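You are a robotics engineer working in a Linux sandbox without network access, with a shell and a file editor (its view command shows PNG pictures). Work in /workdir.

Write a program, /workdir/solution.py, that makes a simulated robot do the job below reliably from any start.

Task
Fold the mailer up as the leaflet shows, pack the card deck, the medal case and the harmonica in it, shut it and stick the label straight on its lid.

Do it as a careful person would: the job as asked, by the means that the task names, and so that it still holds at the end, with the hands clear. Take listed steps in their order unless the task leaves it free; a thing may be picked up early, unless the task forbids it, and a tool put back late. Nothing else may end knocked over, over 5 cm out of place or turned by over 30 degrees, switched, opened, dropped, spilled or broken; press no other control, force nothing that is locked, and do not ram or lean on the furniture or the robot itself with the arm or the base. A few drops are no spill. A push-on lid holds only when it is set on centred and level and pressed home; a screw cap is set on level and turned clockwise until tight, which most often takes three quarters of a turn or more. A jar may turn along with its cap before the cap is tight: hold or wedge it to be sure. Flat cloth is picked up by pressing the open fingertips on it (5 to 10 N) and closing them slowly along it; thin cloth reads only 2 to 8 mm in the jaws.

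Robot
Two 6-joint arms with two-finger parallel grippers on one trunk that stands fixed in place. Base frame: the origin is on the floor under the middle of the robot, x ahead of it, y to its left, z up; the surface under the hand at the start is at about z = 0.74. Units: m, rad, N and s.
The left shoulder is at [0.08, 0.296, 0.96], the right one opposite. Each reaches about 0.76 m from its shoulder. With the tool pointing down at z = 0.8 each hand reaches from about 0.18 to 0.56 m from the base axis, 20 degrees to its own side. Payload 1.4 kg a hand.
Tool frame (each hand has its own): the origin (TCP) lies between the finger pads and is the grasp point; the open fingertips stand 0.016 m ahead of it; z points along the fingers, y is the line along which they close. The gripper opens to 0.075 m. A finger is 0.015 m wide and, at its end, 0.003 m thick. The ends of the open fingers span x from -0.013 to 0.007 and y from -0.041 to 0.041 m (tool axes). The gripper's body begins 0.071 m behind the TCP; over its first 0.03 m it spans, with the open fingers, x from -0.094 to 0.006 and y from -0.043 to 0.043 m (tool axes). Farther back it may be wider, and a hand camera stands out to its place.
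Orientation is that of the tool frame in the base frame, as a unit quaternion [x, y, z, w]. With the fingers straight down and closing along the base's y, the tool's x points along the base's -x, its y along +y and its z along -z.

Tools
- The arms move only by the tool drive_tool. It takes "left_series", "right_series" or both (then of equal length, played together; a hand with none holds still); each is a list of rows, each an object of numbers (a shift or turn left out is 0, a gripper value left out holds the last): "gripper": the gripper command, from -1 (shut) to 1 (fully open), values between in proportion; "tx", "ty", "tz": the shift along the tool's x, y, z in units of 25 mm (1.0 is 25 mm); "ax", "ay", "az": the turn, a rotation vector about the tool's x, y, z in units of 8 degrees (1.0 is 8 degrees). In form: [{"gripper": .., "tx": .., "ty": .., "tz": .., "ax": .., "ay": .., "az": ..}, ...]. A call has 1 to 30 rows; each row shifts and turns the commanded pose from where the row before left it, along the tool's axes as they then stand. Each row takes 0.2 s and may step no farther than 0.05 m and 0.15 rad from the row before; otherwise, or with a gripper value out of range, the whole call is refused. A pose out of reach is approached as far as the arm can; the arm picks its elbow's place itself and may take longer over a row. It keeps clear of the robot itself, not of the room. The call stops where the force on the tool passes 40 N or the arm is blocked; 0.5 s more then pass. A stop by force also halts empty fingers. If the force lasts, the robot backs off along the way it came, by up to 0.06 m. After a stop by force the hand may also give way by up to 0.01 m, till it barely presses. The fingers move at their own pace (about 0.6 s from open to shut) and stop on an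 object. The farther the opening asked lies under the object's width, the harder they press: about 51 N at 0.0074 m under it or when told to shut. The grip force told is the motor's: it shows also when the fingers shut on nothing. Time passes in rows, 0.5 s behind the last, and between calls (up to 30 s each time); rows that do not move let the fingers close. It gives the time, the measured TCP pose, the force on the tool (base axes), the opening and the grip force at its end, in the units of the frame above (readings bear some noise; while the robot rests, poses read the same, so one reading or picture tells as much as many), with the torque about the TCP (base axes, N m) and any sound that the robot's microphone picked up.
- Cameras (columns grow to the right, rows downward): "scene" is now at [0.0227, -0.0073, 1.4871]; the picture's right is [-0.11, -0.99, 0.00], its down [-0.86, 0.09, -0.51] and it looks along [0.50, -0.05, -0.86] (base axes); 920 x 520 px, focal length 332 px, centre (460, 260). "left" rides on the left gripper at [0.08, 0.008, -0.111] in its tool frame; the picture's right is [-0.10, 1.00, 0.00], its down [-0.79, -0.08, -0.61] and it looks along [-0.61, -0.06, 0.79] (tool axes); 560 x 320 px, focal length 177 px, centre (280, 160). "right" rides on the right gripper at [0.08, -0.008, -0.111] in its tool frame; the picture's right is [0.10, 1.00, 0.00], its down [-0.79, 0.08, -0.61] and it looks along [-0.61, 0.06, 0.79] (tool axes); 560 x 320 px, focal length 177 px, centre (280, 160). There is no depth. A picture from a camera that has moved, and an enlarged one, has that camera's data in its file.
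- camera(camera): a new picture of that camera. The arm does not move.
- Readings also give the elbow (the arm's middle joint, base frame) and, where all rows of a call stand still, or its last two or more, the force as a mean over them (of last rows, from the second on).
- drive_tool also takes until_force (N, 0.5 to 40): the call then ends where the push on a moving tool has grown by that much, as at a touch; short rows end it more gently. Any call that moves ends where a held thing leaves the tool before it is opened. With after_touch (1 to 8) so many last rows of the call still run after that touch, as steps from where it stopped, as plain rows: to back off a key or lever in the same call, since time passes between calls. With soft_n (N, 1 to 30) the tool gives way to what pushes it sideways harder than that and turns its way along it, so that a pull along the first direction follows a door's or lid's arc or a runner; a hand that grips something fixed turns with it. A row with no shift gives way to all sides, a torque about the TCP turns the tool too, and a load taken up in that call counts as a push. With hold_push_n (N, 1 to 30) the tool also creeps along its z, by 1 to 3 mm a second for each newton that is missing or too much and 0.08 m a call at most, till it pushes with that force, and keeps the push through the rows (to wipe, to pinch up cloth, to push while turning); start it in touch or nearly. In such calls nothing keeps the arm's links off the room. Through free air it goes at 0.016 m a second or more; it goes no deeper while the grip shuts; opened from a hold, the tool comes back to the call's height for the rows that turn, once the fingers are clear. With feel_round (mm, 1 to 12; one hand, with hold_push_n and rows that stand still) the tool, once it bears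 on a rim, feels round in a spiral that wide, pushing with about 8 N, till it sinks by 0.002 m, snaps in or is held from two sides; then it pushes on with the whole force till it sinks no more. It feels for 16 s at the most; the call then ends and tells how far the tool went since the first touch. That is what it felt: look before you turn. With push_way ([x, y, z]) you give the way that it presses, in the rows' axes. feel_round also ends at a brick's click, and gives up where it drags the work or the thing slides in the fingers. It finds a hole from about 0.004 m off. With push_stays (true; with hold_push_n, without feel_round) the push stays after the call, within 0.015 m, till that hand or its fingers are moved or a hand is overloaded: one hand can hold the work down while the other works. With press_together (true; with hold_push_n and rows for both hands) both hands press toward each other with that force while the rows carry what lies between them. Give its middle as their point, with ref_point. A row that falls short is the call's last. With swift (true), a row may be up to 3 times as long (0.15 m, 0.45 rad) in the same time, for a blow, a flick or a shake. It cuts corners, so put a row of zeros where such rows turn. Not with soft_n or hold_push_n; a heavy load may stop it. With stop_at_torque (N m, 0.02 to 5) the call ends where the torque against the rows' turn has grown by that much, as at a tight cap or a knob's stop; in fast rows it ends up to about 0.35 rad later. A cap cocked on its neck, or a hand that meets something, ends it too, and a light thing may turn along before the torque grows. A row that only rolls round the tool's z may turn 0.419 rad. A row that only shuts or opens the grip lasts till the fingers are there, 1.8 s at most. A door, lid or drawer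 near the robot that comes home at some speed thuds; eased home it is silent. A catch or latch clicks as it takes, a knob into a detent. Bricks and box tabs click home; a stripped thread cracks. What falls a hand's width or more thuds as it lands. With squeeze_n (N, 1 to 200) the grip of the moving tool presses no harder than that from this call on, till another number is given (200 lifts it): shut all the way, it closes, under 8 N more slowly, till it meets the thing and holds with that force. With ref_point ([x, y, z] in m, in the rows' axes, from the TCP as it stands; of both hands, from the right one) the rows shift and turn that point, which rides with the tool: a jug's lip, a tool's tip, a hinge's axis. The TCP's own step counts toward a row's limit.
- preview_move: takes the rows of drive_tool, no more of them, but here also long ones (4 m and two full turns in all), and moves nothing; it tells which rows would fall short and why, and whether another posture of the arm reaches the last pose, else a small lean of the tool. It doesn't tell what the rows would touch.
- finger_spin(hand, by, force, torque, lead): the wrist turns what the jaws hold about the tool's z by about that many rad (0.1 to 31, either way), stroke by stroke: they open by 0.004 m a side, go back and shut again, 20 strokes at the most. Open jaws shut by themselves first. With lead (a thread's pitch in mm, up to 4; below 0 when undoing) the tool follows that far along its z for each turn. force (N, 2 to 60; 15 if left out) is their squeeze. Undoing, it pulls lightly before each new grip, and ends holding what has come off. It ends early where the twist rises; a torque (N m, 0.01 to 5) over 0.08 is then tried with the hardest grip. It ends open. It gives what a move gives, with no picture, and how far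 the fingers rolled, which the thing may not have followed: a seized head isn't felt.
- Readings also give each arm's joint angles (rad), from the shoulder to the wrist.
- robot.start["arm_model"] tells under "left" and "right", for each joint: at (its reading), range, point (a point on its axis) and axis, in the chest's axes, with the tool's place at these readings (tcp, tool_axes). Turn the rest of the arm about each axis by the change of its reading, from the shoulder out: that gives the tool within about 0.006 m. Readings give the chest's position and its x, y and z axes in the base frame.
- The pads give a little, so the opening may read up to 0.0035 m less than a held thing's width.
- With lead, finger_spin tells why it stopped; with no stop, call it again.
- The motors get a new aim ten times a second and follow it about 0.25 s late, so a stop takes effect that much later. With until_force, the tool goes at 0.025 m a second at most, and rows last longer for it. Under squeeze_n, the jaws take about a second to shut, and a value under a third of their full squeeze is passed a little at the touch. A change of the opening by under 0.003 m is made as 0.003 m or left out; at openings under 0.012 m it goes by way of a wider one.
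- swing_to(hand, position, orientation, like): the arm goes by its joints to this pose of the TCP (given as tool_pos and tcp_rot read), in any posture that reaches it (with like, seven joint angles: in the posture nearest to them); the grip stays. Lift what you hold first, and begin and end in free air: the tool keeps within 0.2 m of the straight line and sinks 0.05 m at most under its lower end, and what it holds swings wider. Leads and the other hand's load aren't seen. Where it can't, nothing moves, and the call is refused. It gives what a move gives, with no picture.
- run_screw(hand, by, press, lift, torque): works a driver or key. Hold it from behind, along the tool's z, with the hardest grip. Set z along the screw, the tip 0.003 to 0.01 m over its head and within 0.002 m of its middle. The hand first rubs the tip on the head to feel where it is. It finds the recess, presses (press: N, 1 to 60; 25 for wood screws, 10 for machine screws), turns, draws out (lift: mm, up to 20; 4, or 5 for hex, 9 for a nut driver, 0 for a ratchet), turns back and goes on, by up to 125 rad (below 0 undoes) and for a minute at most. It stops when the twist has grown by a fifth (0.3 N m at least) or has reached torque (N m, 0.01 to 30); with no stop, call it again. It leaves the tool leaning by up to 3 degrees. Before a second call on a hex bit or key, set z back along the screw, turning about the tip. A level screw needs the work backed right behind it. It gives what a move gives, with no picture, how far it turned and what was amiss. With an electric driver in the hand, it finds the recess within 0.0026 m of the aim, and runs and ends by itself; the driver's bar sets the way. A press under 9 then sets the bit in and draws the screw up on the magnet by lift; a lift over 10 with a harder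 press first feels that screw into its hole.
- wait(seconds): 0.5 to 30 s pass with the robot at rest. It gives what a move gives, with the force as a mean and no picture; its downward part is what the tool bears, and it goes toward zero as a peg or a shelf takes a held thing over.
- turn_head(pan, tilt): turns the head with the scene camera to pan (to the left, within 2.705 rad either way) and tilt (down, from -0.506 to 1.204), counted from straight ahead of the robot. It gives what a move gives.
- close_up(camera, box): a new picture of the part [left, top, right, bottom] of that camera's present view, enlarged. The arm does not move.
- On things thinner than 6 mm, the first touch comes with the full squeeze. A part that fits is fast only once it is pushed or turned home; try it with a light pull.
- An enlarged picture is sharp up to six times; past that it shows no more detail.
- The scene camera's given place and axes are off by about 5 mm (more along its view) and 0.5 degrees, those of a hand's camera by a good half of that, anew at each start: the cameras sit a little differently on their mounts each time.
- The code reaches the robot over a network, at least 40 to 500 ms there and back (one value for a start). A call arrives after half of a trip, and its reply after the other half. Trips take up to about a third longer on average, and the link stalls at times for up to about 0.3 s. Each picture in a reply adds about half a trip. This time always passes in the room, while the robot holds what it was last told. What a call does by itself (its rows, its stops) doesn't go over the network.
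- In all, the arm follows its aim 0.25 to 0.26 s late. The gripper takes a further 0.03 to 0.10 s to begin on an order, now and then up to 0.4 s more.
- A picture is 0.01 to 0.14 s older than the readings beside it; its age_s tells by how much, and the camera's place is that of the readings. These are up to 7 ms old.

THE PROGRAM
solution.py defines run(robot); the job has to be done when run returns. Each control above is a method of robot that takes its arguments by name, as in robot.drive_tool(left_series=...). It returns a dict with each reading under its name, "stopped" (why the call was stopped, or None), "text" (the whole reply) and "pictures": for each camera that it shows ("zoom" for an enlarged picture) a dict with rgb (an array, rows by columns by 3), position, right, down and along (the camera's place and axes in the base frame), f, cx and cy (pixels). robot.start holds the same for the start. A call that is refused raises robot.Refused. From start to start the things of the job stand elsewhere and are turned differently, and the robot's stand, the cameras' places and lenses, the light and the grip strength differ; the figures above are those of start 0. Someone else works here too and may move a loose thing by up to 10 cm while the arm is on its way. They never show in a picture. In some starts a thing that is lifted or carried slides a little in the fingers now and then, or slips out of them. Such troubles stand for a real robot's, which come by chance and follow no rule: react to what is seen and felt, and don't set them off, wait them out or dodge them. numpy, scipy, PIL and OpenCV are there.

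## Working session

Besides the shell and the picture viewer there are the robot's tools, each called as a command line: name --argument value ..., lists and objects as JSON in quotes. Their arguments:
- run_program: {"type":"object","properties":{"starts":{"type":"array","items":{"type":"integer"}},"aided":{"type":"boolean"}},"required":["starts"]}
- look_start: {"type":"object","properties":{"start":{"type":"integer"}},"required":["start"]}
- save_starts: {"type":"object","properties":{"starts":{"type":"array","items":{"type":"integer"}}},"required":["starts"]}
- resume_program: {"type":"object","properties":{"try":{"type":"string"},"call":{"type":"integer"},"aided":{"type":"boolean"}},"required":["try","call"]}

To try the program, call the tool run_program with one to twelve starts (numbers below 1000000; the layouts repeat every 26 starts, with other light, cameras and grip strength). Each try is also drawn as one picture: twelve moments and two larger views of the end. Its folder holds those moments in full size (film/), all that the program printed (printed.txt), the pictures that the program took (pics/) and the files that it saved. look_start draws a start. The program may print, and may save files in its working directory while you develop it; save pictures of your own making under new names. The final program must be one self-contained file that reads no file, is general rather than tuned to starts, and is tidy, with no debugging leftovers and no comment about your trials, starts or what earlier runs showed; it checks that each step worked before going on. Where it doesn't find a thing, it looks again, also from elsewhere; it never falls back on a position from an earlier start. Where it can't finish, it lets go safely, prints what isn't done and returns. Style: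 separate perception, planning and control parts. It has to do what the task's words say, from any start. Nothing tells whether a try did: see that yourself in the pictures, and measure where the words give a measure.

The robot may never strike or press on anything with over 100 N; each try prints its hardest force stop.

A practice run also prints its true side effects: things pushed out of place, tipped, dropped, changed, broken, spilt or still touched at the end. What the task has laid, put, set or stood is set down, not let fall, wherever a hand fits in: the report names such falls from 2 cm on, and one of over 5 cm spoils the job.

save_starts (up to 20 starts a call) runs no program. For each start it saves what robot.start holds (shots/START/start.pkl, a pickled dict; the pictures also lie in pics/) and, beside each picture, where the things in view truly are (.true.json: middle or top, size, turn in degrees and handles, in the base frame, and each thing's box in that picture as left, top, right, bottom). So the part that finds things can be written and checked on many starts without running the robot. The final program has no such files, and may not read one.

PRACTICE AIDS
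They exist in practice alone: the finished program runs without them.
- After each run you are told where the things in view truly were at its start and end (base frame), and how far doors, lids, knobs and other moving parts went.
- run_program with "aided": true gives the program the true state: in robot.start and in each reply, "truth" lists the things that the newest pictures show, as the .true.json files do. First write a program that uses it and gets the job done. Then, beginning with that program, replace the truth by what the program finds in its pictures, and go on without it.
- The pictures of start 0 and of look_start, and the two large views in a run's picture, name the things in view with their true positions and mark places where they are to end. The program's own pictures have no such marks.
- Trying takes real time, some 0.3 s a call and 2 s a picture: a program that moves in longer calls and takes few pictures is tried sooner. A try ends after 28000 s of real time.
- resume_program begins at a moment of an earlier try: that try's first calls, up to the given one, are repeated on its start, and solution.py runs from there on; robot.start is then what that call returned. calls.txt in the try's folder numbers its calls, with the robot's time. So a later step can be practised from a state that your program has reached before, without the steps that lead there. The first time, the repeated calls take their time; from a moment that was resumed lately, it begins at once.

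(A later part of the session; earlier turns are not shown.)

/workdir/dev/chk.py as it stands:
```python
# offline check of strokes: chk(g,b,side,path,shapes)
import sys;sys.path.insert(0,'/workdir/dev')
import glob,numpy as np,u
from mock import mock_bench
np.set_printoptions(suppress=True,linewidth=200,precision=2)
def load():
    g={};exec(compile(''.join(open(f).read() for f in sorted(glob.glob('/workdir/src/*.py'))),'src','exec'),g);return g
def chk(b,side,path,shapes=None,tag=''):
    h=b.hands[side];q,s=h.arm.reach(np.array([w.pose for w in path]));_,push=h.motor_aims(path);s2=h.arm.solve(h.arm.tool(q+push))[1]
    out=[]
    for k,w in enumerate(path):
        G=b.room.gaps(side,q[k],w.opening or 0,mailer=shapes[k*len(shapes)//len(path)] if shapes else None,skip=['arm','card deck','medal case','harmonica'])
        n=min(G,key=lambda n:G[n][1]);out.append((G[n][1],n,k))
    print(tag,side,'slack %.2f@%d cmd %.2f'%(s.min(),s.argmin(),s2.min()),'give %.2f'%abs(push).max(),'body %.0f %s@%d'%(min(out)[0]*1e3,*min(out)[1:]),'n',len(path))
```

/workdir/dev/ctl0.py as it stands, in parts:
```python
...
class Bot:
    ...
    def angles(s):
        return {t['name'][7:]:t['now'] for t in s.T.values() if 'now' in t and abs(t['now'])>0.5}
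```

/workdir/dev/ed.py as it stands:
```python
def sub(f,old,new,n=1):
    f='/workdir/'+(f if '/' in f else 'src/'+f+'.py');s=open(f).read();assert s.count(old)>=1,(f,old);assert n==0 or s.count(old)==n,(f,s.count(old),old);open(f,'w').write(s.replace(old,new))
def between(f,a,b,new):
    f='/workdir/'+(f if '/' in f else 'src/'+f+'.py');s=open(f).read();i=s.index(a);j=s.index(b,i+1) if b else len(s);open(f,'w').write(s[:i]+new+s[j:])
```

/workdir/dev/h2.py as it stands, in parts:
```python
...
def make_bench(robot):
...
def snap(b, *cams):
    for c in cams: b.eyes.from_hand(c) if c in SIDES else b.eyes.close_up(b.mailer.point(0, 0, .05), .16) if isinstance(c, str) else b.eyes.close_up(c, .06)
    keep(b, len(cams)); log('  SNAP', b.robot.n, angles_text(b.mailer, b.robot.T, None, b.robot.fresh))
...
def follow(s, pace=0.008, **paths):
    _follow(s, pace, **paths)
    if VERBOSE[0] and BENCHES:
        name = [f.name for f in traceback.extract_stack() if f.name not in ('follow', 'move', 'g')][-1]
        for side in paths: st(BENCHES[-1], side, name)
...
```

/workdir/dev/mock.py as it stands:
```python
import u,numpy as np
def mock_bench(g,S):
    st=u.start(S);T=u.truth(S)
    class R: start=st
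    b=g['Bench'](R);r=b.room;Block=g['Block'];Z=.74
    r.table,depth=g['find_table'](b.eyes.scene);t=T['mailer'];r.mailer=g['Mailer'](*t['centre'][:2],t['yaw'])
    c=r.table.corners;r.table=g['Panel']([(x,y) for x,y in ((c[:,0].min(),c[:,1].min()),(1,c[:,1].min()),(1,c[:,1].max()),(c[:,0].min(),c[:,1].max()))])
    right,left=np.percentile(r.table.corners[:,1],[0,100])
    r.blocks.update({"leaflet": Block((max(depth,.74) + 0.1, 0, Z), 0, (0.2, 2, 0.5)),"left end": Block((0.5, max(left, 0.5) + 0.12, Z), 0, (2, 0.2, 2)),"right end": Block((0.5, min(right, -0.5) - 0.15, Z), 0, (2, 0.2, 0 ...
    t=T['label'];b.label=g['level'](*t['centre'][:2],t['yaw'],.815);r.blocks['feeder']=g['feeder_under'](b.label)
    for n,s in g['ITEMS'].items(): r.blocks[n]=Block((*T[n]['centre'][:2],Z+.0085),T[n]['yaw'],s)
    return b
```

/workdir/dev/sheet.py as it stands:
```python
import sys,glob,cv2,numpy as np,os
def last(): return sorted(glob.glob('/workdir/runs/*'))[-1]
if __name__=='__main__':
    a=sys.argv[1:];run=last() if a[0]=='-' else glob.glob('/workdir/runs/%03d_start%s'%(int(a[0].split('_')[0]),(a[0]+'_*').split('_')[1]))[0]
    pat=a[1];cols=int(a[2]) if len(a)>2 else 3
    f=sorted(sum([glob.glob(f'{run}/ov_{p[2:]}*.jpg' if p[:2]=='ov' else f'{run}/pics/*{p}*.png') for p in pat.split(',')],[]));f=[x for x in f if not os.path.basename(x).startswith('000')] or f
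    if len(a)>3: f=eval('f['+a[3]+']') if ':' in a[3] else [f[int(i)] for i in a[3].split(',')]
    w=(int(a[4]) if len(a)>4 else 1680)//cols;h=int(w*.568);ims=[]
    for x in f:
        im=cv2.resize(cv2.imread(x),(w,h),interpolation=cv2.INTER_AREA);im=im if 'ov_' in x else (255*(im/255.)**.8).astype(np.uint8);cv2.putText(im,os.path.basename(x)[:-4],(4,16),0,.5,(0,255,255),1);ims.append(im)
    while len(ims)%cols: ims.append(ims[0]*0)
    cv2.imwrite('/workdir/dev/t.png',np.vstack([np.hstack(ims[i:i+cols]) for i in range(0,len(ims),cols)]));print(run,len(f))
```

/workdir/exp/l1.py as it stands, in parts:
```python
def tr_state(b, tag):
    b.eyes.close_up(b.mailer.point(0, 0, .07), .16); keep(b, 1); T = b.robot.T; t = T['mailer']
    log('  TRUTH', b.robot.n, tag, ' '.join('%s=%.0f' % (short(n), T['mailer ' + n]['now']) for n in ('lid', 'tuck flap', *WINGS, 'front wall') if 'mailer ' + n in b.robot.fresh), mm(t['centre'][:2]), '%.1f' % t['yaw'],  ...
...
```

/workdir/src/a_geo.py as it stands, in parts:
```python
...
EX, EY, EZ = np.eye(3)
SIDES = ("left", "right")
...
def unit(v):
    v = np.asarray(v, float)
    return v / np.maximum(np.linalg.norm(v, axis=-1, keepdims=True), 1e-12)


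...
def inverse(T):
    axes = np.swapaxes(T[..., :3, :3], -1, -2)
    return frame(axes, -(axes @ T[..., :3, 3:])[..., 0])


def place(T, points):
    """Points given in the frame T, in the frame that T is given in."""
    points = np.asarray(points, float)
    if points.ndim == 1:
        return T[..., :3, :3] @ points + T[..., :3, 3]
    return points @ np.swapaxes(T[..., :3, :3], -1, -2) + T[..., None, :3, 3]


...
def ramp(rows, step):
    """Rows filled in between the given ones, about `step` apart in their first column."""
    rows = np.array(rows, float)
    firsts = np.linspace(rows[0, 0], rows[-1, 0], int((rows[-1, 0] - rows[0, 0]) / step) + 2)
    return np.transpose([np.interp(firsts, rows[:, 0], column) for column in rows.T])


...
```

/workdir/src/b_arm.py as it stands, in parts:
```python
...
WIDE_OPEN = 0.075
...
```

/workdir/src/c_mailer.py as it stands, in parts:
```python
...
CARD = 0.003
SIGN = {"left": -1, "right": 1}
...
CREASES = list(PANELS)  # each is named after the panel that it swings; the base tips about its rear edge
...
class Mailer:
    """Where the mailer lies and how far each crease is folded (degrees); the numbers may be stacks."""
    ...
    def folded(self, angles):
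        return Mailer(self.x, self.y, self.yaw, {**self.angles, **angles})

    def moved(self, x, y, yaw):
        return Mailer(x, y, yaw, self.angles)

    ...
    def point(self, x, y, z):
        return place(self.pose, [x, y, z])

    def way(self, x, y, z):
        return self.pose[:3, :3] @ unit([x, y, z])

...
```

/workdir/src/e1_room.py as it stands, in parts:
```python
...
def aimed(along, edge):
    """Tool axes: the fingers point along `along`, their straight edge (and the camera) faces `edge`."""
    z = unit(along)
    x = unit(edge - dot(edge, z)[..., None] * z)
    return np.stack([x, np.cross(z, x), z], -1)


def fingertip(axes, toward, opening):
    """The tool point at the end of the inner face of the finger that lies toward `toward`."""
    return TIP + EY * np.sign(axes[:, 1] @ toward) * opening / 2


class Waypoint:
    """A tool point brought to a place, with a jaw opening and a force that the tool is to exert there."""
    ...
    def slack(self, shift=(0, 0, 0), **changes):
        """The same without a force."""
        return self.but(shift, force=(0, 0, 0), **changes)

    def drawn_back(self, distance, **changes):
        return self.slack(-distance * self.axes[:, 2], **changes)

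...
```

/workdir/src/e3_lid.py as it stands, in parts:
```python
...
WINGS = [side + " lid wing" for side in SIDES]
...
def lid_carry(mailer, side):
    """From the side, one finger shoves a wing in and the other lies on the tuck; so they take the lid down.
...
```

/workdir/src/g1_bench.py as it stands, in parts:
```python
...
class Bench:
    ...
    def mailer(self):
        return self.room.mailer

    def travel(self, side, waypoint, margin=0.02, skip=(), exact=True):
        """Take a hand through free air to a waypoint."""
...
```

resume_program --try "077_start12" --call 395 --aided true

```text
start 12: the program crashed; ended at 1167 s after 49 calls; force stops 0; side effects: none; picture: runs/078_start12/film.png
truly, at the start (base frame, m): mailer middle [0.41, 0.033, 0.741], turned -87.0 degrees; card deck middle [0.47, 0.441, 0.748], turned -139.0 degrees; mailer inside top [0.414, 0.033, 0.743], turned -87.0 degrees; medal case middle [0.597, 0.334, 0.748], turned -174.0 degrees; harmonica middle [0.296, -0.266, 0.748], turned -151.0 degrees; label middle [0.524, -0.319, 0.815], turned -88.0 degrees; mailer left front ear middle [0.31, 0.15, 0.741], turned to -0.0 degrees (shut 90.0, open 0.0); mailer left wall top middle [0.402, 0.208, 0.741], turned to 0.0 degrees (shut 90.0, open 0.0); mailer left inner wall middle [0.4, 0.247, 0.741], turned to 0.0 degrees (shut 90.0, open 0.0); mailer left outer wall middle [0.403, 0.168, 0.741], turned to -0.0 degrees (shut 90.0, open 0.0); mailer right front ear middle [0.321, -0.093, 0.741], turned to -0.0 degrees (shut 90.0, open 0.0); mailer front wall middle [0.315, 0.029, 0.741], turned to -0.0 degrees (shut 90.0, open 0.0); mailer left back ear middle [0.498, 0.159, 0.741], turned to 0.0 degrees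 (shut 90.0, open 0.0); mailer right outer wall middle [0.416, -0.102, 0.741], turned to -0.0 degrees (shut 90.0, open 0.0); mailer right wall top middle [0.418, -0.142, 0.741], turned to 0.0 degrees (shut 90.0, open 0.0); mailer back wall middle [0.505, 0.037, 0.741], turned to -0.0 degrees (shut 90.0, open 0.0)
truly, at the end (base frame, m): mailer middle [0.29, -0.006, 0.741], turned -82.0 degrees; card deck middle [0.286, -0.004, 0.751], turned -175.0 degrees; mailer inside top [0.294, -0.005, 0.743], turned -82.0 degrees; medal case middle [0.287, -0.004, 0.768], turned -173.0 degrees; harmonica middle [0.29, -0.006, 0.785], turned -82.0 degrees; label middle [0.524, -0.319, 0.815], turned -88.0 degrees; mailer right lid wing middle [0.337, -0.105, 0.871], turned to 50.6 degrees (shut 90.0, open 0.0); mailer left lid wing middle [0.31, 0.102, 0.871], turned to 50.2 degrees (shut 90.0, open 0.0); mailer lid middle [0.344, 0.002, 0.872], turned to 2.1 degrees (shut 90.0, open 0.0); mailer right wall top middle [0.303, -0.1, 0.815], turned to 83.2 degrees (shut 90.0, open 0.0); mailer tuck flap middle [0.311, -0.003, 0.941], turned to 65.8 degrees (shut 90.0, open 0.0); mailer left wall top middle [0.278, 0.089, 0.814], turned to 90.5 degrees (shut 90.0, open 0.0); mailer right outer wall middle [0.303, -0.103, 0.778], turned to 89.7 degrees (shut 90.0, open 0.0); mailer right inner wall middle [0.302, -0.096, 0.779], turned to 96.2 degrees (shut 90.0, open 0.0); mailer back wall middle [0.348, 0.002, 0.778], turned to 91.0 degrees (shut 90.0, open 0.0); mailer left inner wall middle [0.278, 0.085, 0.778], turned to 88.9 degrees (shut 90.0, open 0.0)
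truly, parts that move: mailer left front ear turns from 90 (shut) to 0 (open) degrees: -0 at the start, -7.5 to 147.4 on the way, 89.5 at the end; mailer left wall top turns from 90 (shut) to 0 (open) degrees: 0 at the start, 0 to 99.4 on the way, 90.5 at the end; mailer left inner wall turns from 90 (shut) to 0 (open) degrees: 0 at the start, 0 to 104.9 on the way, 88.9 at the end; mailer left outer wall turns from 90 (shut) to 0 (open) degrees: -0 at the start, -0 to 90.3 on the way, 89.6 at the end; mailer right front ear turns from 90 (shut) to 0 (open) degrees: -0 at the start, -7.5 to 144.1 on the way, 89.5 at the end; mailer front wall turns from 90 (shut) to 0 (open) degrees: -0 at the start, -0 to 138.7 on the way, 89.8 at the end; mailer left back ear turns from 90 (shut) to 0 (open) degrees: 0 at the start, -16.2 to 140.3 on the way, 89.5 at the end; mailer right outer wall turns from 90 (shut) to 0 (open) degrees: -0 at the start, -0.2 to 90.3 on the way, 89.7 at the end
Traceback (most recent call last):
  File "solution.py", line 2980, in run
    bend_wings(b); bend_tuck(b); checkpoint(b, '9_lower'); lower_lid_dbg(b); checkpoint(b, '9_tuck'); tuck_in_dbg(b)
                                                           ~~~~~~~~~~~~~^^^
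  File "solution.py", line 2962, in lower_lid_dbg
    bench.look({**dict.fromkeys(WINGS, (85, 14)), "tuck flap": (66, 8), "lid": (30, 12)}, SIDES, 0.006)
    ~~~~~~~~~~^^^^^^^^^^^^^^^^^^^^^^^^^^^^^^^^^^^^^^^^^^^^^^^^^^^^^^^^^^^^^^^^^^^^^^^^^^^^^^^^^^^^^^^^^
  File "solution.py", line 2049, in look
    raise Setback("the mailer does not lie as it should")
<run_path>.Setback: the mailer does not lie as it should
```

```bash
cd /workdir; tail -32 runs/078_start12/log.txt | cut -c1-200; python3 dev/sheet.py 78_12 ov 3 -8: 1400
```

```text
   405 bend_wings r at(118 30 143) miss(-1 0 3) F(0 -1 -2) w2
   406 let_go l at(-145 -0 173) miss(0 -0 -1) F(-1 -1 1) w24
   406 let_go r at(145 1 174) miss(-0 -2 -1) F(-0 0 -1) w24
  LOOK 409 0.428 -0.029 -95.1 e+8,-3,-0.1 w0.06 LID=2 LLW=48(49) RFE=86(90) RLW=49(49) RWT=90(82) RIW=89(98)
   412 pinch l at(-56 -59 59) miss(1 -0 1) F(1 0 -1) w2
   413 bend_tuck l at(-57 -60 58) miss(2 1 3) F(1 0 -10) w2
   416 pinch r at(57 59 237) miss(-2 1 -3) F(-1 1 -2) w2
   417 bend_tuck r at(57 75 175) miss(-2 1 2) F(-0 0 -2) w2
   419 bend_tuck r at(59 38 212) miss(-4 -1 2) F(1 -2 -1) w2
   420 let_go r at(87 5 236) miss(0 -0 -0) F(1 -1 1) w24
   421 let_go l at(-92 -60 94) miss(1 0 1) F(-0 -0 1) w30
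  LOOK 423 0.428 -0.031 -94.9 e+8,-5,+0.1 w0.01 LID=-9(-10) TF=68(66) LBE=82(90)
CHECKPOINT 9_lower 423 pics 5 t 1114 cpu 5
   430 lower_lid_dbg l at(-80 52 168) miss(-3 0 1) F(1 0 -0) w44
   430 lower_lid_dbg r at(80 52 171) miss(3 -0 -2) F(-1 -0 -0) w44
  TRUTH 431 4 LID=-5 TF=66 LLW=51 RLW=50 [407. -26.] -94.0 2
   432 lower_lid_dbg l at(-83 50 144) miss(0 0 15) F(-0 -1 -1) w44
   432 lower_lid_dbg r at(85 51 141) miss(-2 -1 19) F(-0 -1 -0) w44
  TRUTH 433 5 LID=-5 TF=66 LLW=51 RLW=50 [401. -25.] -94.0 0
   434 lower_lid_dbg l at(-85 20 135) miss(2 3 17) F(-0 -1 -0) w44
   434 lower_lid_dbg r at(86 21 136) miss(-3 2 16) F(-1 0 -1) w44
  TRUTH 435 7 LID=-4 TF=66 LLW=50 RLW=50 [375. -20.] -92.0 0
   436 lower_lid_dbg l at(-82 -4 130) miss(-0 3 5) F(1 0 -1) w45
   436 lower_lid_dbg r at(84 -1 130) miss(-2 0 5) F(-2 -0 -1) w44
  TRUTH 437 9 LID=8 TF=66 LLW=50 RLW=50 [360. -14.] -92.0 0
   438 lower_lid_dbg l at(-83 -28 81) miss(1 2 4) F(2 1 -0) w44
   438 lower_lid_dbg r at(83 -25 85) miss(0 -1 -0) F(-2 0 -2) w44
  TRUTH 439 13 LID=8 LLW=50 RLW=53 [295.  -6.] -82.0 0
   441 lower_lid_dbg l at(-127 -10 147) miss(-0 0 -0) F(-2 -1 1) w44
   441 lower_lid_dbg r at(128 -11 148) miss(-0 1 -1) F(1 -0 1) w44
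  LOOK 444 0.416 -0.022 -97.9 e+126,-16,-15.9 w0.69 LID=52(2) TF=65(66) LBE=82(90) LLW=85(50) RLW=90(51) RWT=90(83) RIW=88(96)
  SETBACK 444 the mailer does not lie as it should < _run_module_as_main _run_code <module> lower_lid_dbg look
/workdir/runs/078_start12 8
```

View /workdir/dev/t.png

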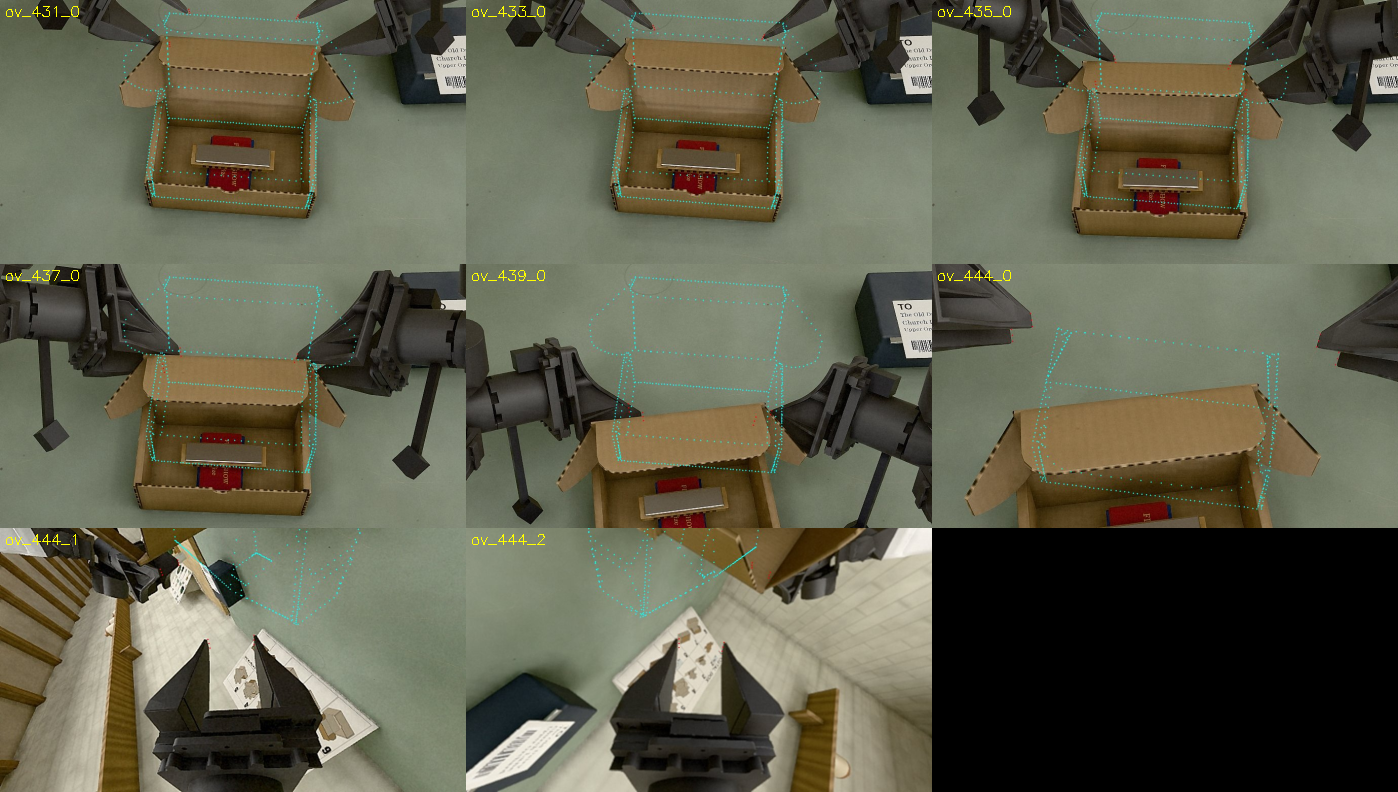

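```bash
cd /workdir; cat > exp/l2.py <<'E'
def run(robot):
    VERBOSE[0] = 1; b = make_bench(robot); BENCHES.append(b)
    paths = {side: lid_carry(b.mailer, side) for side in SIDES}
    for side, path in paths.items():
        b.travel(side, path[0])
    for out in (.04, .032, .026, .02, .014, .007):
        b.control.follow(**{s: [p[3].slack(out * b.mailer.way(SIGN[s], 0, 0))] for s, p in paths.items()}); tr_state(b, out)
        snap(b, b.mailer.point(.1, .05, .17), 'right')
E
dev/mk dbg+l1+l2 78_12:9_lower
```

```text
resume runs/078_start12 call 423
```

resume_program --try "078_start12" --call 423 --aided true

```text
start 12: the program crashed; ended at 1136 s after 8 calls; force stops 0; side effects: none; picture: runs/079_start12/film.png
truly, at the start (base frame, m): mailer middle [0.41, 0.033, 0.741], turned -87.0 degrees; card deck middle [0.47, 0.441, 0.748], turned -139.0 degrees; mailer inside top [0.414, 0.033, 0.743], turned -87.0 degrees; medal case middle [0.597, 0.334, 0.748], turned -174.0 degrees; harmonica middle [0.296, -0.266, 0.748], turned -151.0 degrees; label middle [0.524, -0.319, 0.815], turned -88.0 degrees; mailer left front ear middle [0.31, 0.15, 0.741], turned to -0.0 degrees (shut 90.0, open 0.0); mailer left wall top middle [0.402, 0.208, 0.741], turned to 0.0 degrees (shut 90.0, open 0.0); mailer left inner wall middle [0.4, 0.247, 0.741], turned to 0.0 degrees (shut 90.0, open 0.0); mailer left outer wall middle [0.403, 0.168, 0.741], turned to -0.0 degrees (shut 90.0, open 0.0); mailer right front ear middle [0.321, -0.093, 0.741], turned to -0.0 degrees (shut 90.0, open 0.0); mailer front wall middle [0.315, 0.029, 0.741], turned to -0.0 degrees (shut 90.0, open 0.0); mailer left back ear middle [0.498, 0.159, 0.741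], turned to 0.0 degrees (shut 90.0, open 0.0); mailer right outer wall middle [0.416, -0.102, 0.741], turned to -0.0 degrees (shut 90.0, open 0.0); mailer right wall top middle [0.418, -0.142, 0.741], turned to 0.0 degrees (shut 90.0, open 0.0); mailer back wall middle [0.505, 0.037, 0.741], turned to -0.0 degrees (shut 90.0, open 0.0)
truly, at the end (base frame, m): mailer middle [0.42, -0.026, 0.741], turned -95.0 degrees; card deck middle [0.413, -0.023, 0.751], turned 174.0 degrees; mailer inside top [0.424, -0.026, 0.743], turned -95.0 degrees; medal case middle [0.412, -0.023, 0.768], turned 175.0 degrees; harmonica middle [0.416, -0.026, 0.785], turned -95.0 degrees; label middle [0.524, -0.319, 0.815], turned -88.0 degrees; mailer left lid wing middle [0.479, 0.074, 0.875], turned to 48.9 degrees (shut 90.0, open 0.0); mailer right lid wing middle [0.461, -0.135, 0.875], turned to 49.1 degrees (shut 90.0, open 0.0); mailer tuck flap middle [0.474, -0.031, 0.946], turned to 66.2 degrees (shut 90.0, open 0.0); mailer left wall top middle [0.428, 0.069, 0.814], turned to 90.5 degrees (shut 90.0, open 0.0); mailer right wall top middle [0.412, -0.121, 0.815], turned to 81.5 degrees (shut 90.0, open 0.0); mailer lid middle [0.49, -0.032, 0.871], turned to -10.3 degrees (shut 90.0, open 0.0); mailer left back ear middle [0.461, 0.066, 0.777], turned to 89.5 degrees (shut 90.0, open 0.0); mailer left outer wall middle [0.429, 0.072, 0.778], turned to 89.6 degrees (shut 90.0, open 0.0); mailer left inner wall middle [0.428, 0.065, 0.778], turned to 88.9 degrees (shut 90.0, open 0.0); mailer right outer wall middle [0.412, -0.124, 0.778], turned to 89.7 degrees (shut 90.0, open 0.0)
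truly, parts that move: mailer left front ear turns from 90 (shut) to 0 (open) degrees: -0 at the start, -0 to 89.5 on the way, 89.5 at the end; mailer left wall top turns from 90 (shut) to 0 (open) degrees: 0 at the start, 0 to 90.6 on the way, 90.5 at the end; mailer left inner wall turns from 90 (shut) to 0 (open) degrees: 0 at the start, 0 to 88.9 on the way, 88.9 at the end; mailer left outer wall turns from 90 (shut) to 0 (open) degrees: -0 at the start, -0 to 89.6 on the way, 89.6 at the end; mailer right front ear turns from 90 (shut) to 0 (open) degrees: -0 at the start, -0 to -0 on the way, -0 at the end; mailer front wall turns from 90 (shut) to 0 (open) degrees: -0 at the start, -0 to 89.9 on the way, 89.8 at the end; mailer left back ear turns from 90 (shut) to 0 (open) degrees: 0 at the start, 0 to 89.5 on the way, 89.5 at the end; mailer right outer wall turns from 90 (shut) to 0 (open) degrees: -0 at the start, -0 to 89.7 on the way, 89.7 at the end
Traceback (most recent call last):
  File "solution.py", line 2989, in run
    snap(b, b.mailer.point(.1, .05, .17), 'right')
    ~~~~^^^^^^^^^^^^^^^^^^^^^^^^^^^^^^^^^^^^^^^^^^
  File "solution.py", line 2907, in snap
    for c in cams: b.eyes.from_hand(c) if c in SIDES else b.eyes.close_up(b.mailer.point(0, 0, .05), .16) if isinstance(c, str) else b.eyes.close_up(c, .06)
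                                          ^^^^^^^^^^
ValueError: The truth value of an array with more than one element is ambiguous. Use a.any() or a.all()
```

```bash
cd /workdir; grep -v SNAP runs/079_start12/log.txt | tail -22 | cut -c1-200; cd runs/079_start12; ls ov_* | tr '\n' ' '; cd ../..; python3 dev/sheet.py 79_12 ov 4 1,2,4,5,7,8,10,11,13,14,16,17 1400
```

```text
   430 run l at(-122 52 168) miss(-1 0 1) F(0 0 0) w44
   430 run r at(122 51 169) miss(1 0 1) F(0 -0 0) w44
  TRUTH 431 0.04 LID=-10 TF=66 LLW=49 RLW=49 [420. -26.] -95.0 0
ov_431_0.jpg Traceback (most recent call last):
  File "/workdir/dev/sheet.py", line 7, in <module>
    if len(a)>3: f=eval('f['+a[3]+']') if ':' in a[3] else [f[int(i)] for i in a[3].split(',')]
                                                            ~^^^^^^^^
IndexError: list index out of range
```

View /workdir/dev/t.png

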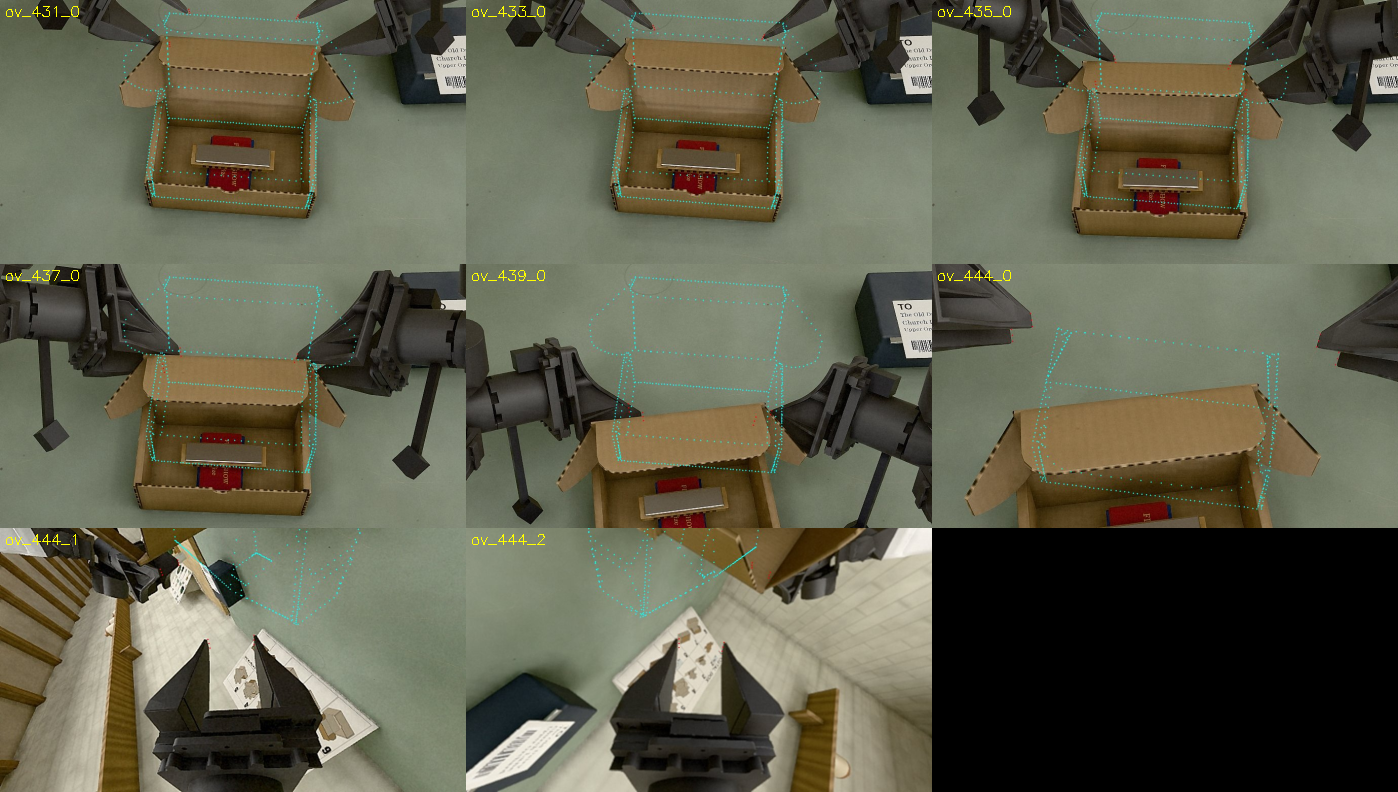

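```bash
cd /workdir; sed -i 's/b.eyes.from_hand(c) if c in SIDES else/b.eyes.from_hand(c) if isinstance(c, str) and c in SIDES else/' dev/h2.py; dev/mk dbg+l1+l2 78_12:9_lower
```

```text
resume runs/078_start12 call 423
```

resume_program --try "078_start12" --call 423 --aided true

```text
start 12: the program ran to its end; ended at 1147 s after 30 calls; force stops 0; side effects: keepsake box right dust is still touched; keepsake box left dust is still touched; picture: runs/080_start12/film.png
truly, at the start (base frame, m): mailer middle [0.41, 0.033, 0.741], turned -87.0 degrees; card deck middle [0.47, 0.441, 0.748], turned -139.0 degrees; mailer inside top [0.414, 0.033, 0.743], turned -87.0 degrees; medal case middle [0.597, 0.334, 0.748], turned -174.0 degrees; harmonica middle [0.296, -0.266, 0.748], turned -151.0 degrees; label middle [0.524, -0.319, 0.815], turned -88.0 degrees; mailer left front ear middle [0.31, 0.15, 0.741], turned to -0.0 degrees (shut 90.0, open 0.0); mailer left wall top middle [0.402, 0.208, 0.741], turned to 0.0 degrees (shut 90.0, open 0.0); mailer left inner wall middle [0.4, 0.247, 0.741], turned to 0.0 degrees (shut 90.0, open 0.0); mailer left outer wall middle [0.403, 0.168, 0.741], turned to -0.0 degrees (shut 90.0, open 0.0); mailer right front ear middle [0.321, -0.093, 0.741], turned to -0.0 degrees (shut 90.0, open 0.0); mailer front wall middle [0.315, 0.029, 0.741], turned to -0.0 degrees (shut 90.0, open 0.0); mailer left back ear middle [0.498, 0.159, 0.741], turned to 0.0 degrees (shut 90.0, open 0.0); mailer right outer wall middle [0.416, -0.102, 0.741], turned to -0.0 degrees (shut 90.0, open 0.0); mailer right wall top middle [0.418, -0.142, 0.741], turned to 0.0 degrees (shut 90.0, open 0.0); mailer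 back wall middle [0.505, 0.037, 0.741], turned to -0.0 degrees (shut 90.0, open 0.0)
truly, at the end (base frame, m): mailer middle [0.42, -0.026, 0.745], turned -95.0 degrees; card deck middle [0.412, -0.023, 0.754], turned 174.0 degrees; mailer inside top [0.424, -0.026, 0.746], turned -95.0 degrees; medal case middle [0.411, -0.023, 0.771], turned 175.0 degrees; harmonica middle [0.413, -0.026, 0.788], turned -95.0 degrees; label middle [0.524, -0.319, 0.815], turned -88.0 degrees; mailer right lid wing middle [0.444, -0.131, 0.878], turned to 54.8 degrees (shut 90.0, open 0.0); mailer left lid wing middle [0.461, 0.073, 0.878], turned to 56.6 degrees (shut 90.0, open 0.0); mailer tuck flap middle [0.447, -0.028, 0.949], turned to 66.2 degrees (shut 90.0, open 0.0); mailer lid middle [0.475, -0.031, 0.878], turned to -5.2 degrees (shut 90.0, open 0.0); mailer right wall top middle [0.408, -0.121, 0.818], turned to 81.5 degrees (shut 90.0, open 0.0); mailer left wall top middle [0.424, 0.069, 0.817], turned to 90.5 degrees (shut 90.0, open 0.0); mailer right back ear middle [0.442, -0.123, 0.781], turned to 89.5 degrees (shut 90.0, open 0.0); mailer right inner wall middle [0.41, -0.117, 0.783], turned to 97.8 degrees (shut 90.0, open 0.0); mailer left inner wall middle [0.426, 0.065, 0.782], turned to 88.9 degrees (shut 90.0, open 0.0); mailer right outer wall middle [0.41, -0.124, 0.781], turned to 89.7 degrees (shut 90.0, open 0.0)
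truly, parts that move: mailer left front ear turns from 90 (shut) to 0 (open) degrees: -0 at the start, -0 to 89.5 on the way, 89.5 at the end; mailer left wall top turns from 90 (shut) to 0 (open) degrees: 0 at the start, 0 to 90.5 on the way, 90.5 at the end; mailer left inner wall turns from 90 (shut) to 0 (open) degrees: 0 at the start, 0 to 88.9 on the way, 88.9 at the end; mailer left outer wall turns from 90 (shut) to 0 (open) degrees: -0 at the start, -0 to 89.6 on the way, 89.6 at the end; mailer right front ear turns from 90 (shut) to 0 (open) degrees: -0 at the start, -0 to 89.5 on the way, 89.5 at the end; mailer front wall turns from 90 (shut) to 0 (open) degrees: -0 at the start, -0 to 89.8 on the way, 89.8 at the end; mailer left back ear turns from 90 (shut) to 0 (open) degrees: 0 at the start, 0 to 89.5 on the way, 89.5 at the end; mailer right outer wall turns from 90 (shut) to 0 (open) degrees: -0 at the start, -0 to 89.7 on the way, 89.7 at the end
```

```bash
cd /workdir; grep -v SNAP runs/080_start12/log.txt | tail -22 | cut -c1-200; python3 dev/sheet.py 80_12 ov 4 1,2,4,5,7,8,10,11,13,14,16,17 1400
```

```text
   430 run l at(-122 52 167) miss(-0 0 2) F(0 0 0) w44
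   430 run r at(123 51 169) miss(0 1 0) F(-1 0 -0) w44
  TRUTH 431 0.04 LID=-10 TF=66 LLW=49 RLW=49 [420. -26.] -95.0 0
   434 run l at(-115 51 168) miss(0 1 1) F(0 -0 0) w44
   434 run r at(115 52 168) miss(0 -0 1) F(-0 -0 -0) w44
  TRUTH 435 0.032 LID=-10 TF=66 LLW=50 RLW=49 [420. -26.] -95.0 0
   438 run l at(-110 52 167) miss(1 -0 2) F(1 -0 -0) w44
   438 run r at(109 53 168) miss(-1 -1 1) F(-1 -0 -0) w44
  TRUTH 439 0.026 LID=-9 TF=66 LLW=52 RLW=49 [420. -26.] -95.0 0
   442 run l at(-105 52 168) miss(2 -0 2) F(1 -0 -0) w44
   442 run r at(104 53 168) miss(-1 -1 1) F(-1 -1 -0) w44
  TRUTH 443 0.02 LID=-7 TF=66 LLW=55 RLW=52 [420. -26.] -95.0 0
   446 run l at(-99 53 167) miss(3 -2 2) F(1 -0 -1) w45
   446 run r at(98 54 168) miss(-1 -2 1) F(-0 -1 -0) w44
  TRUTH 447 0.014 LID=-5 TF=66 LLW=56 RLW=55 [420. -26.] -95.0 0
   450 run l at(-93 53 167) miss(3 -1 2) F(1 -0 -1) w44
   450 run r at(92 52 167) miss(-2 -1 2) F(-1 0 -0) w44
  TRUTH 451 0.007 LID=-5 TF=66 LLW=57 RLW=55 [420. -26.] -95.0 3
/workdir/runs/080_start12 12
```

View /workdir/dev/t.png

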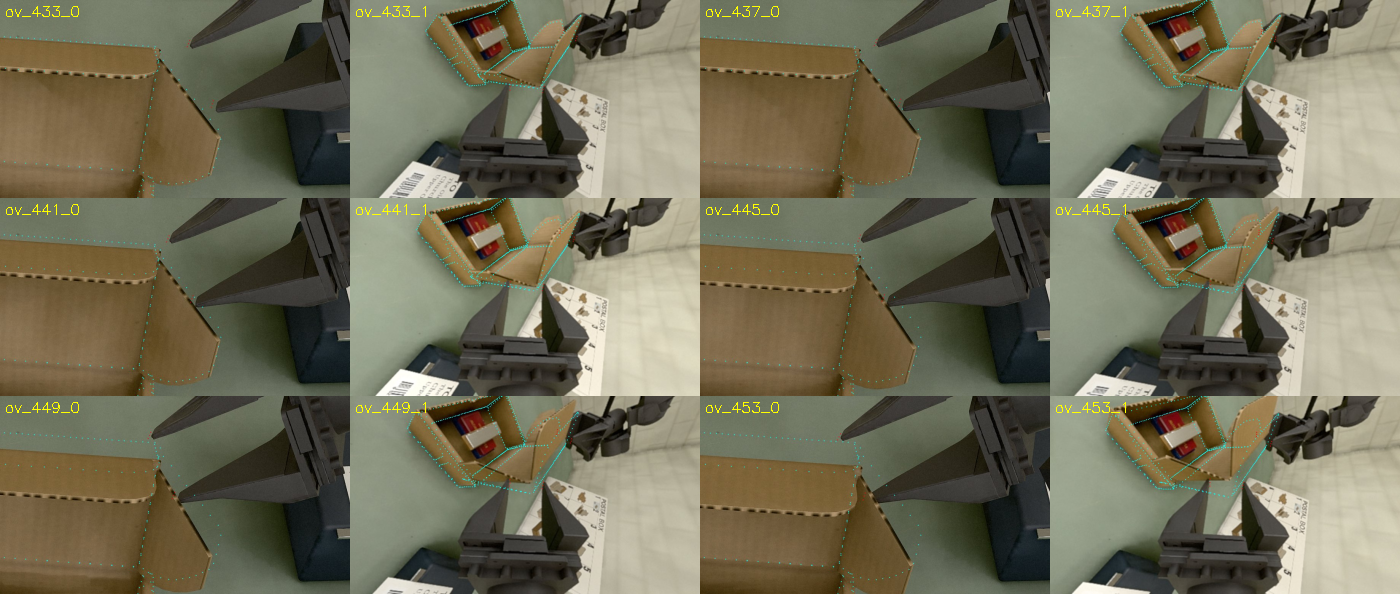

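```bash
cd /workdir; python3 - <<'E'
import sys; sys.path.insert(0,'dev')
from ed import *
between('e3_lid','def lid_carry','def corner_hold','''def lid_carry(mailer, side):
    """One finger bears on the tuck, which steadies the box; the other shoves a wing in; so they take the lid down.

    Rows: progress, angles of the lid, the tuck and the wing, lever on the wing, press on the tuck."""
    wing, sign, inward = side + " lid wing", SIGN[side], mailer.way(-SIGN[side], 0, 0)
    lid, tuck, spread = (mailer.angles[name] for name in ("lid", "tuck flap", wing))
    rows = [(0, lid, tuck - 12, spread - 10, 0.045, 0), (10, lid, tuck + 14, spread - 5, 0.045, 2.4),
            (50, lid + 5, 82, 102, 0.047, 2.4), (80, 30, 78, 102, 0.044, 1.6), (100, 50, 76, 102, 0.038, 1.4),
            (120, 66, 74, 102, 0.026, 1.4)]
    path = []
    for _, down, bent, shoved, lever, press in ramp(rows, 10.5):
        frames = mailer.folded({"lid": down, "tuck flap": bent, wing: shoved}).frames()
        high = place(frames["tuck flap"], [sign * 0.066, 0.265, -CARD / 2])
        span = high - place(frames[wing], [sign * (0.0868 + lever), 0.229 - 0.42 * lever, -CARD / 2])
        across, opening = unit(span), min(np.linalg.norm(span), WIDE_OPEN)
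        along = mailer.way(-sign, 0.25, -0.5)
        along = unit(along - across * (across @ along))
        axes = aimed(along, sign * np.cross(across, along))
        force = inward * np.interp(shoved, [55, 102], [0, 1.6]) - press * EZ
        path.append(Waypoint(axes, high, fingertip(axes, across, opening), opening, force))
    return path


''')
E
cat > dev/q20.py <<'E'
import sys;sys.path.insert(0,'/workdir/dev')
from chk import *
g=load();globals().update(g)
b=mock_bench(g,12)
box=Mailer(.425,0,-90).folded({**{n:90 for n in CREASES if n!='base'},'lid':-9,'tuck flap':66,**dict.fromkeys(WINGS,49)})
b.room.mailer=box
for x,y,yaw in ((.425,0,-90),(.41,-.03,-95),(.44,.03,-85)):
  m=box.moved(x,y,yaw)
  for s in SIDES:
    p=lid_carry(m,s);p=[p[0].drawn_back(.035)]+p;chk(b,s,p,[m.folded({'lid':a,**dict.fromkeys(WINGS,w)}) for a,w in ((-9,49),(-9,49),(-9,49),(-8,60),(-7,75),(-6,90),(-4,102),(7,102),(18,102),(30,102),(40,102),(50,102),(58,102),(66,102))])
I=inverse(m.pose)
for w in p: print(np.round(place(I,w.target)*1e3),np.round(I[:3,:3]@w.axes[:,2],2),np.round(I[:3,:3]@w.axes[:,0],2),round(w.opening*1e3))
E
sed -n 1,30p dev/mock.py | grep -n "def mock_bench" ; python3 dev/q20.py
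```

```text
2:def mock_bench(g,S):
 left slack 0.37@11 cmd 0.39 give 0.03 body 48 mailer@4 n 14
 right slack 0.37@11 cmd 0.39 give 0.03 body 48 mailer@4 n 14
 left slack 0.36@11 cmd 0.38 give 0.03 body 48 mailer@4 n 14
 right slack 0.38@11 cmd 0.40 give 0.03 body 32 body@10 n 14
 left slack 0.38@11 cmd 0.39 give 0.03 body 48 mailer@4 n 14
 right slack 0.33@0 cmd 0.33 give 0.03 body 48 mailer@4 n 14
[ 87.  62. 228.] [-0.6   0.11 -0.79] [-0.28 -0.96  0.09] 75
[ 66.  65. 200.] [-0.6   0.11 -0.79] [-0.28 -0.96  0.09] 75
[ 66.  60. 194.] [-0.56  0.1  -0.82] [-0.28 -0.96  0.08] 69
[ 66.  58. 194.] [-0.63  0.05 -0.78] [-0.34 -0.92  0.21] 65
[ 66.  55. 193.] [-0.71  0.05 -0.7 ] [-0.38 -0.86  0.33] 61
[ 66.  52. 193.] [-0.8   0.1  -0.59] [-0.41 -0.81  0.42] 56
[ 66.  50. 193.] [-0.87  0.21 -0.44] [-0.43 -0.77  0.47] 52
[ 66.  26. 189.] [-0.89  0.25 -0.38] [-0.38 -0.87  0.32] 52
[ 66.   4. 181.] [-0.92  0.25 -0.31] [-0.31 -0.94  0.15] 51
[ 66. -16. 168.] [-0.94  0.23 -0.26] [-0.23 -0.97 -0.03] 51
[ 66. -32. 154.] [-0.95  0.19 -0.25] [-0.13 -0.97 -0.22] 49
[ 66. -45. 137.] [-0.95  0.15 -0.27] [-0.03 -0.92 -0.4 ] 47
[ 66. -53. 123.] [-0.93  0.15 -0.34] [ 0.08 -0.82 -0.57] 43
[ 66. -59. 107.] [-0.89  0.2  -0.42] [ 0.19 -0.67 -0.72] 40
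```

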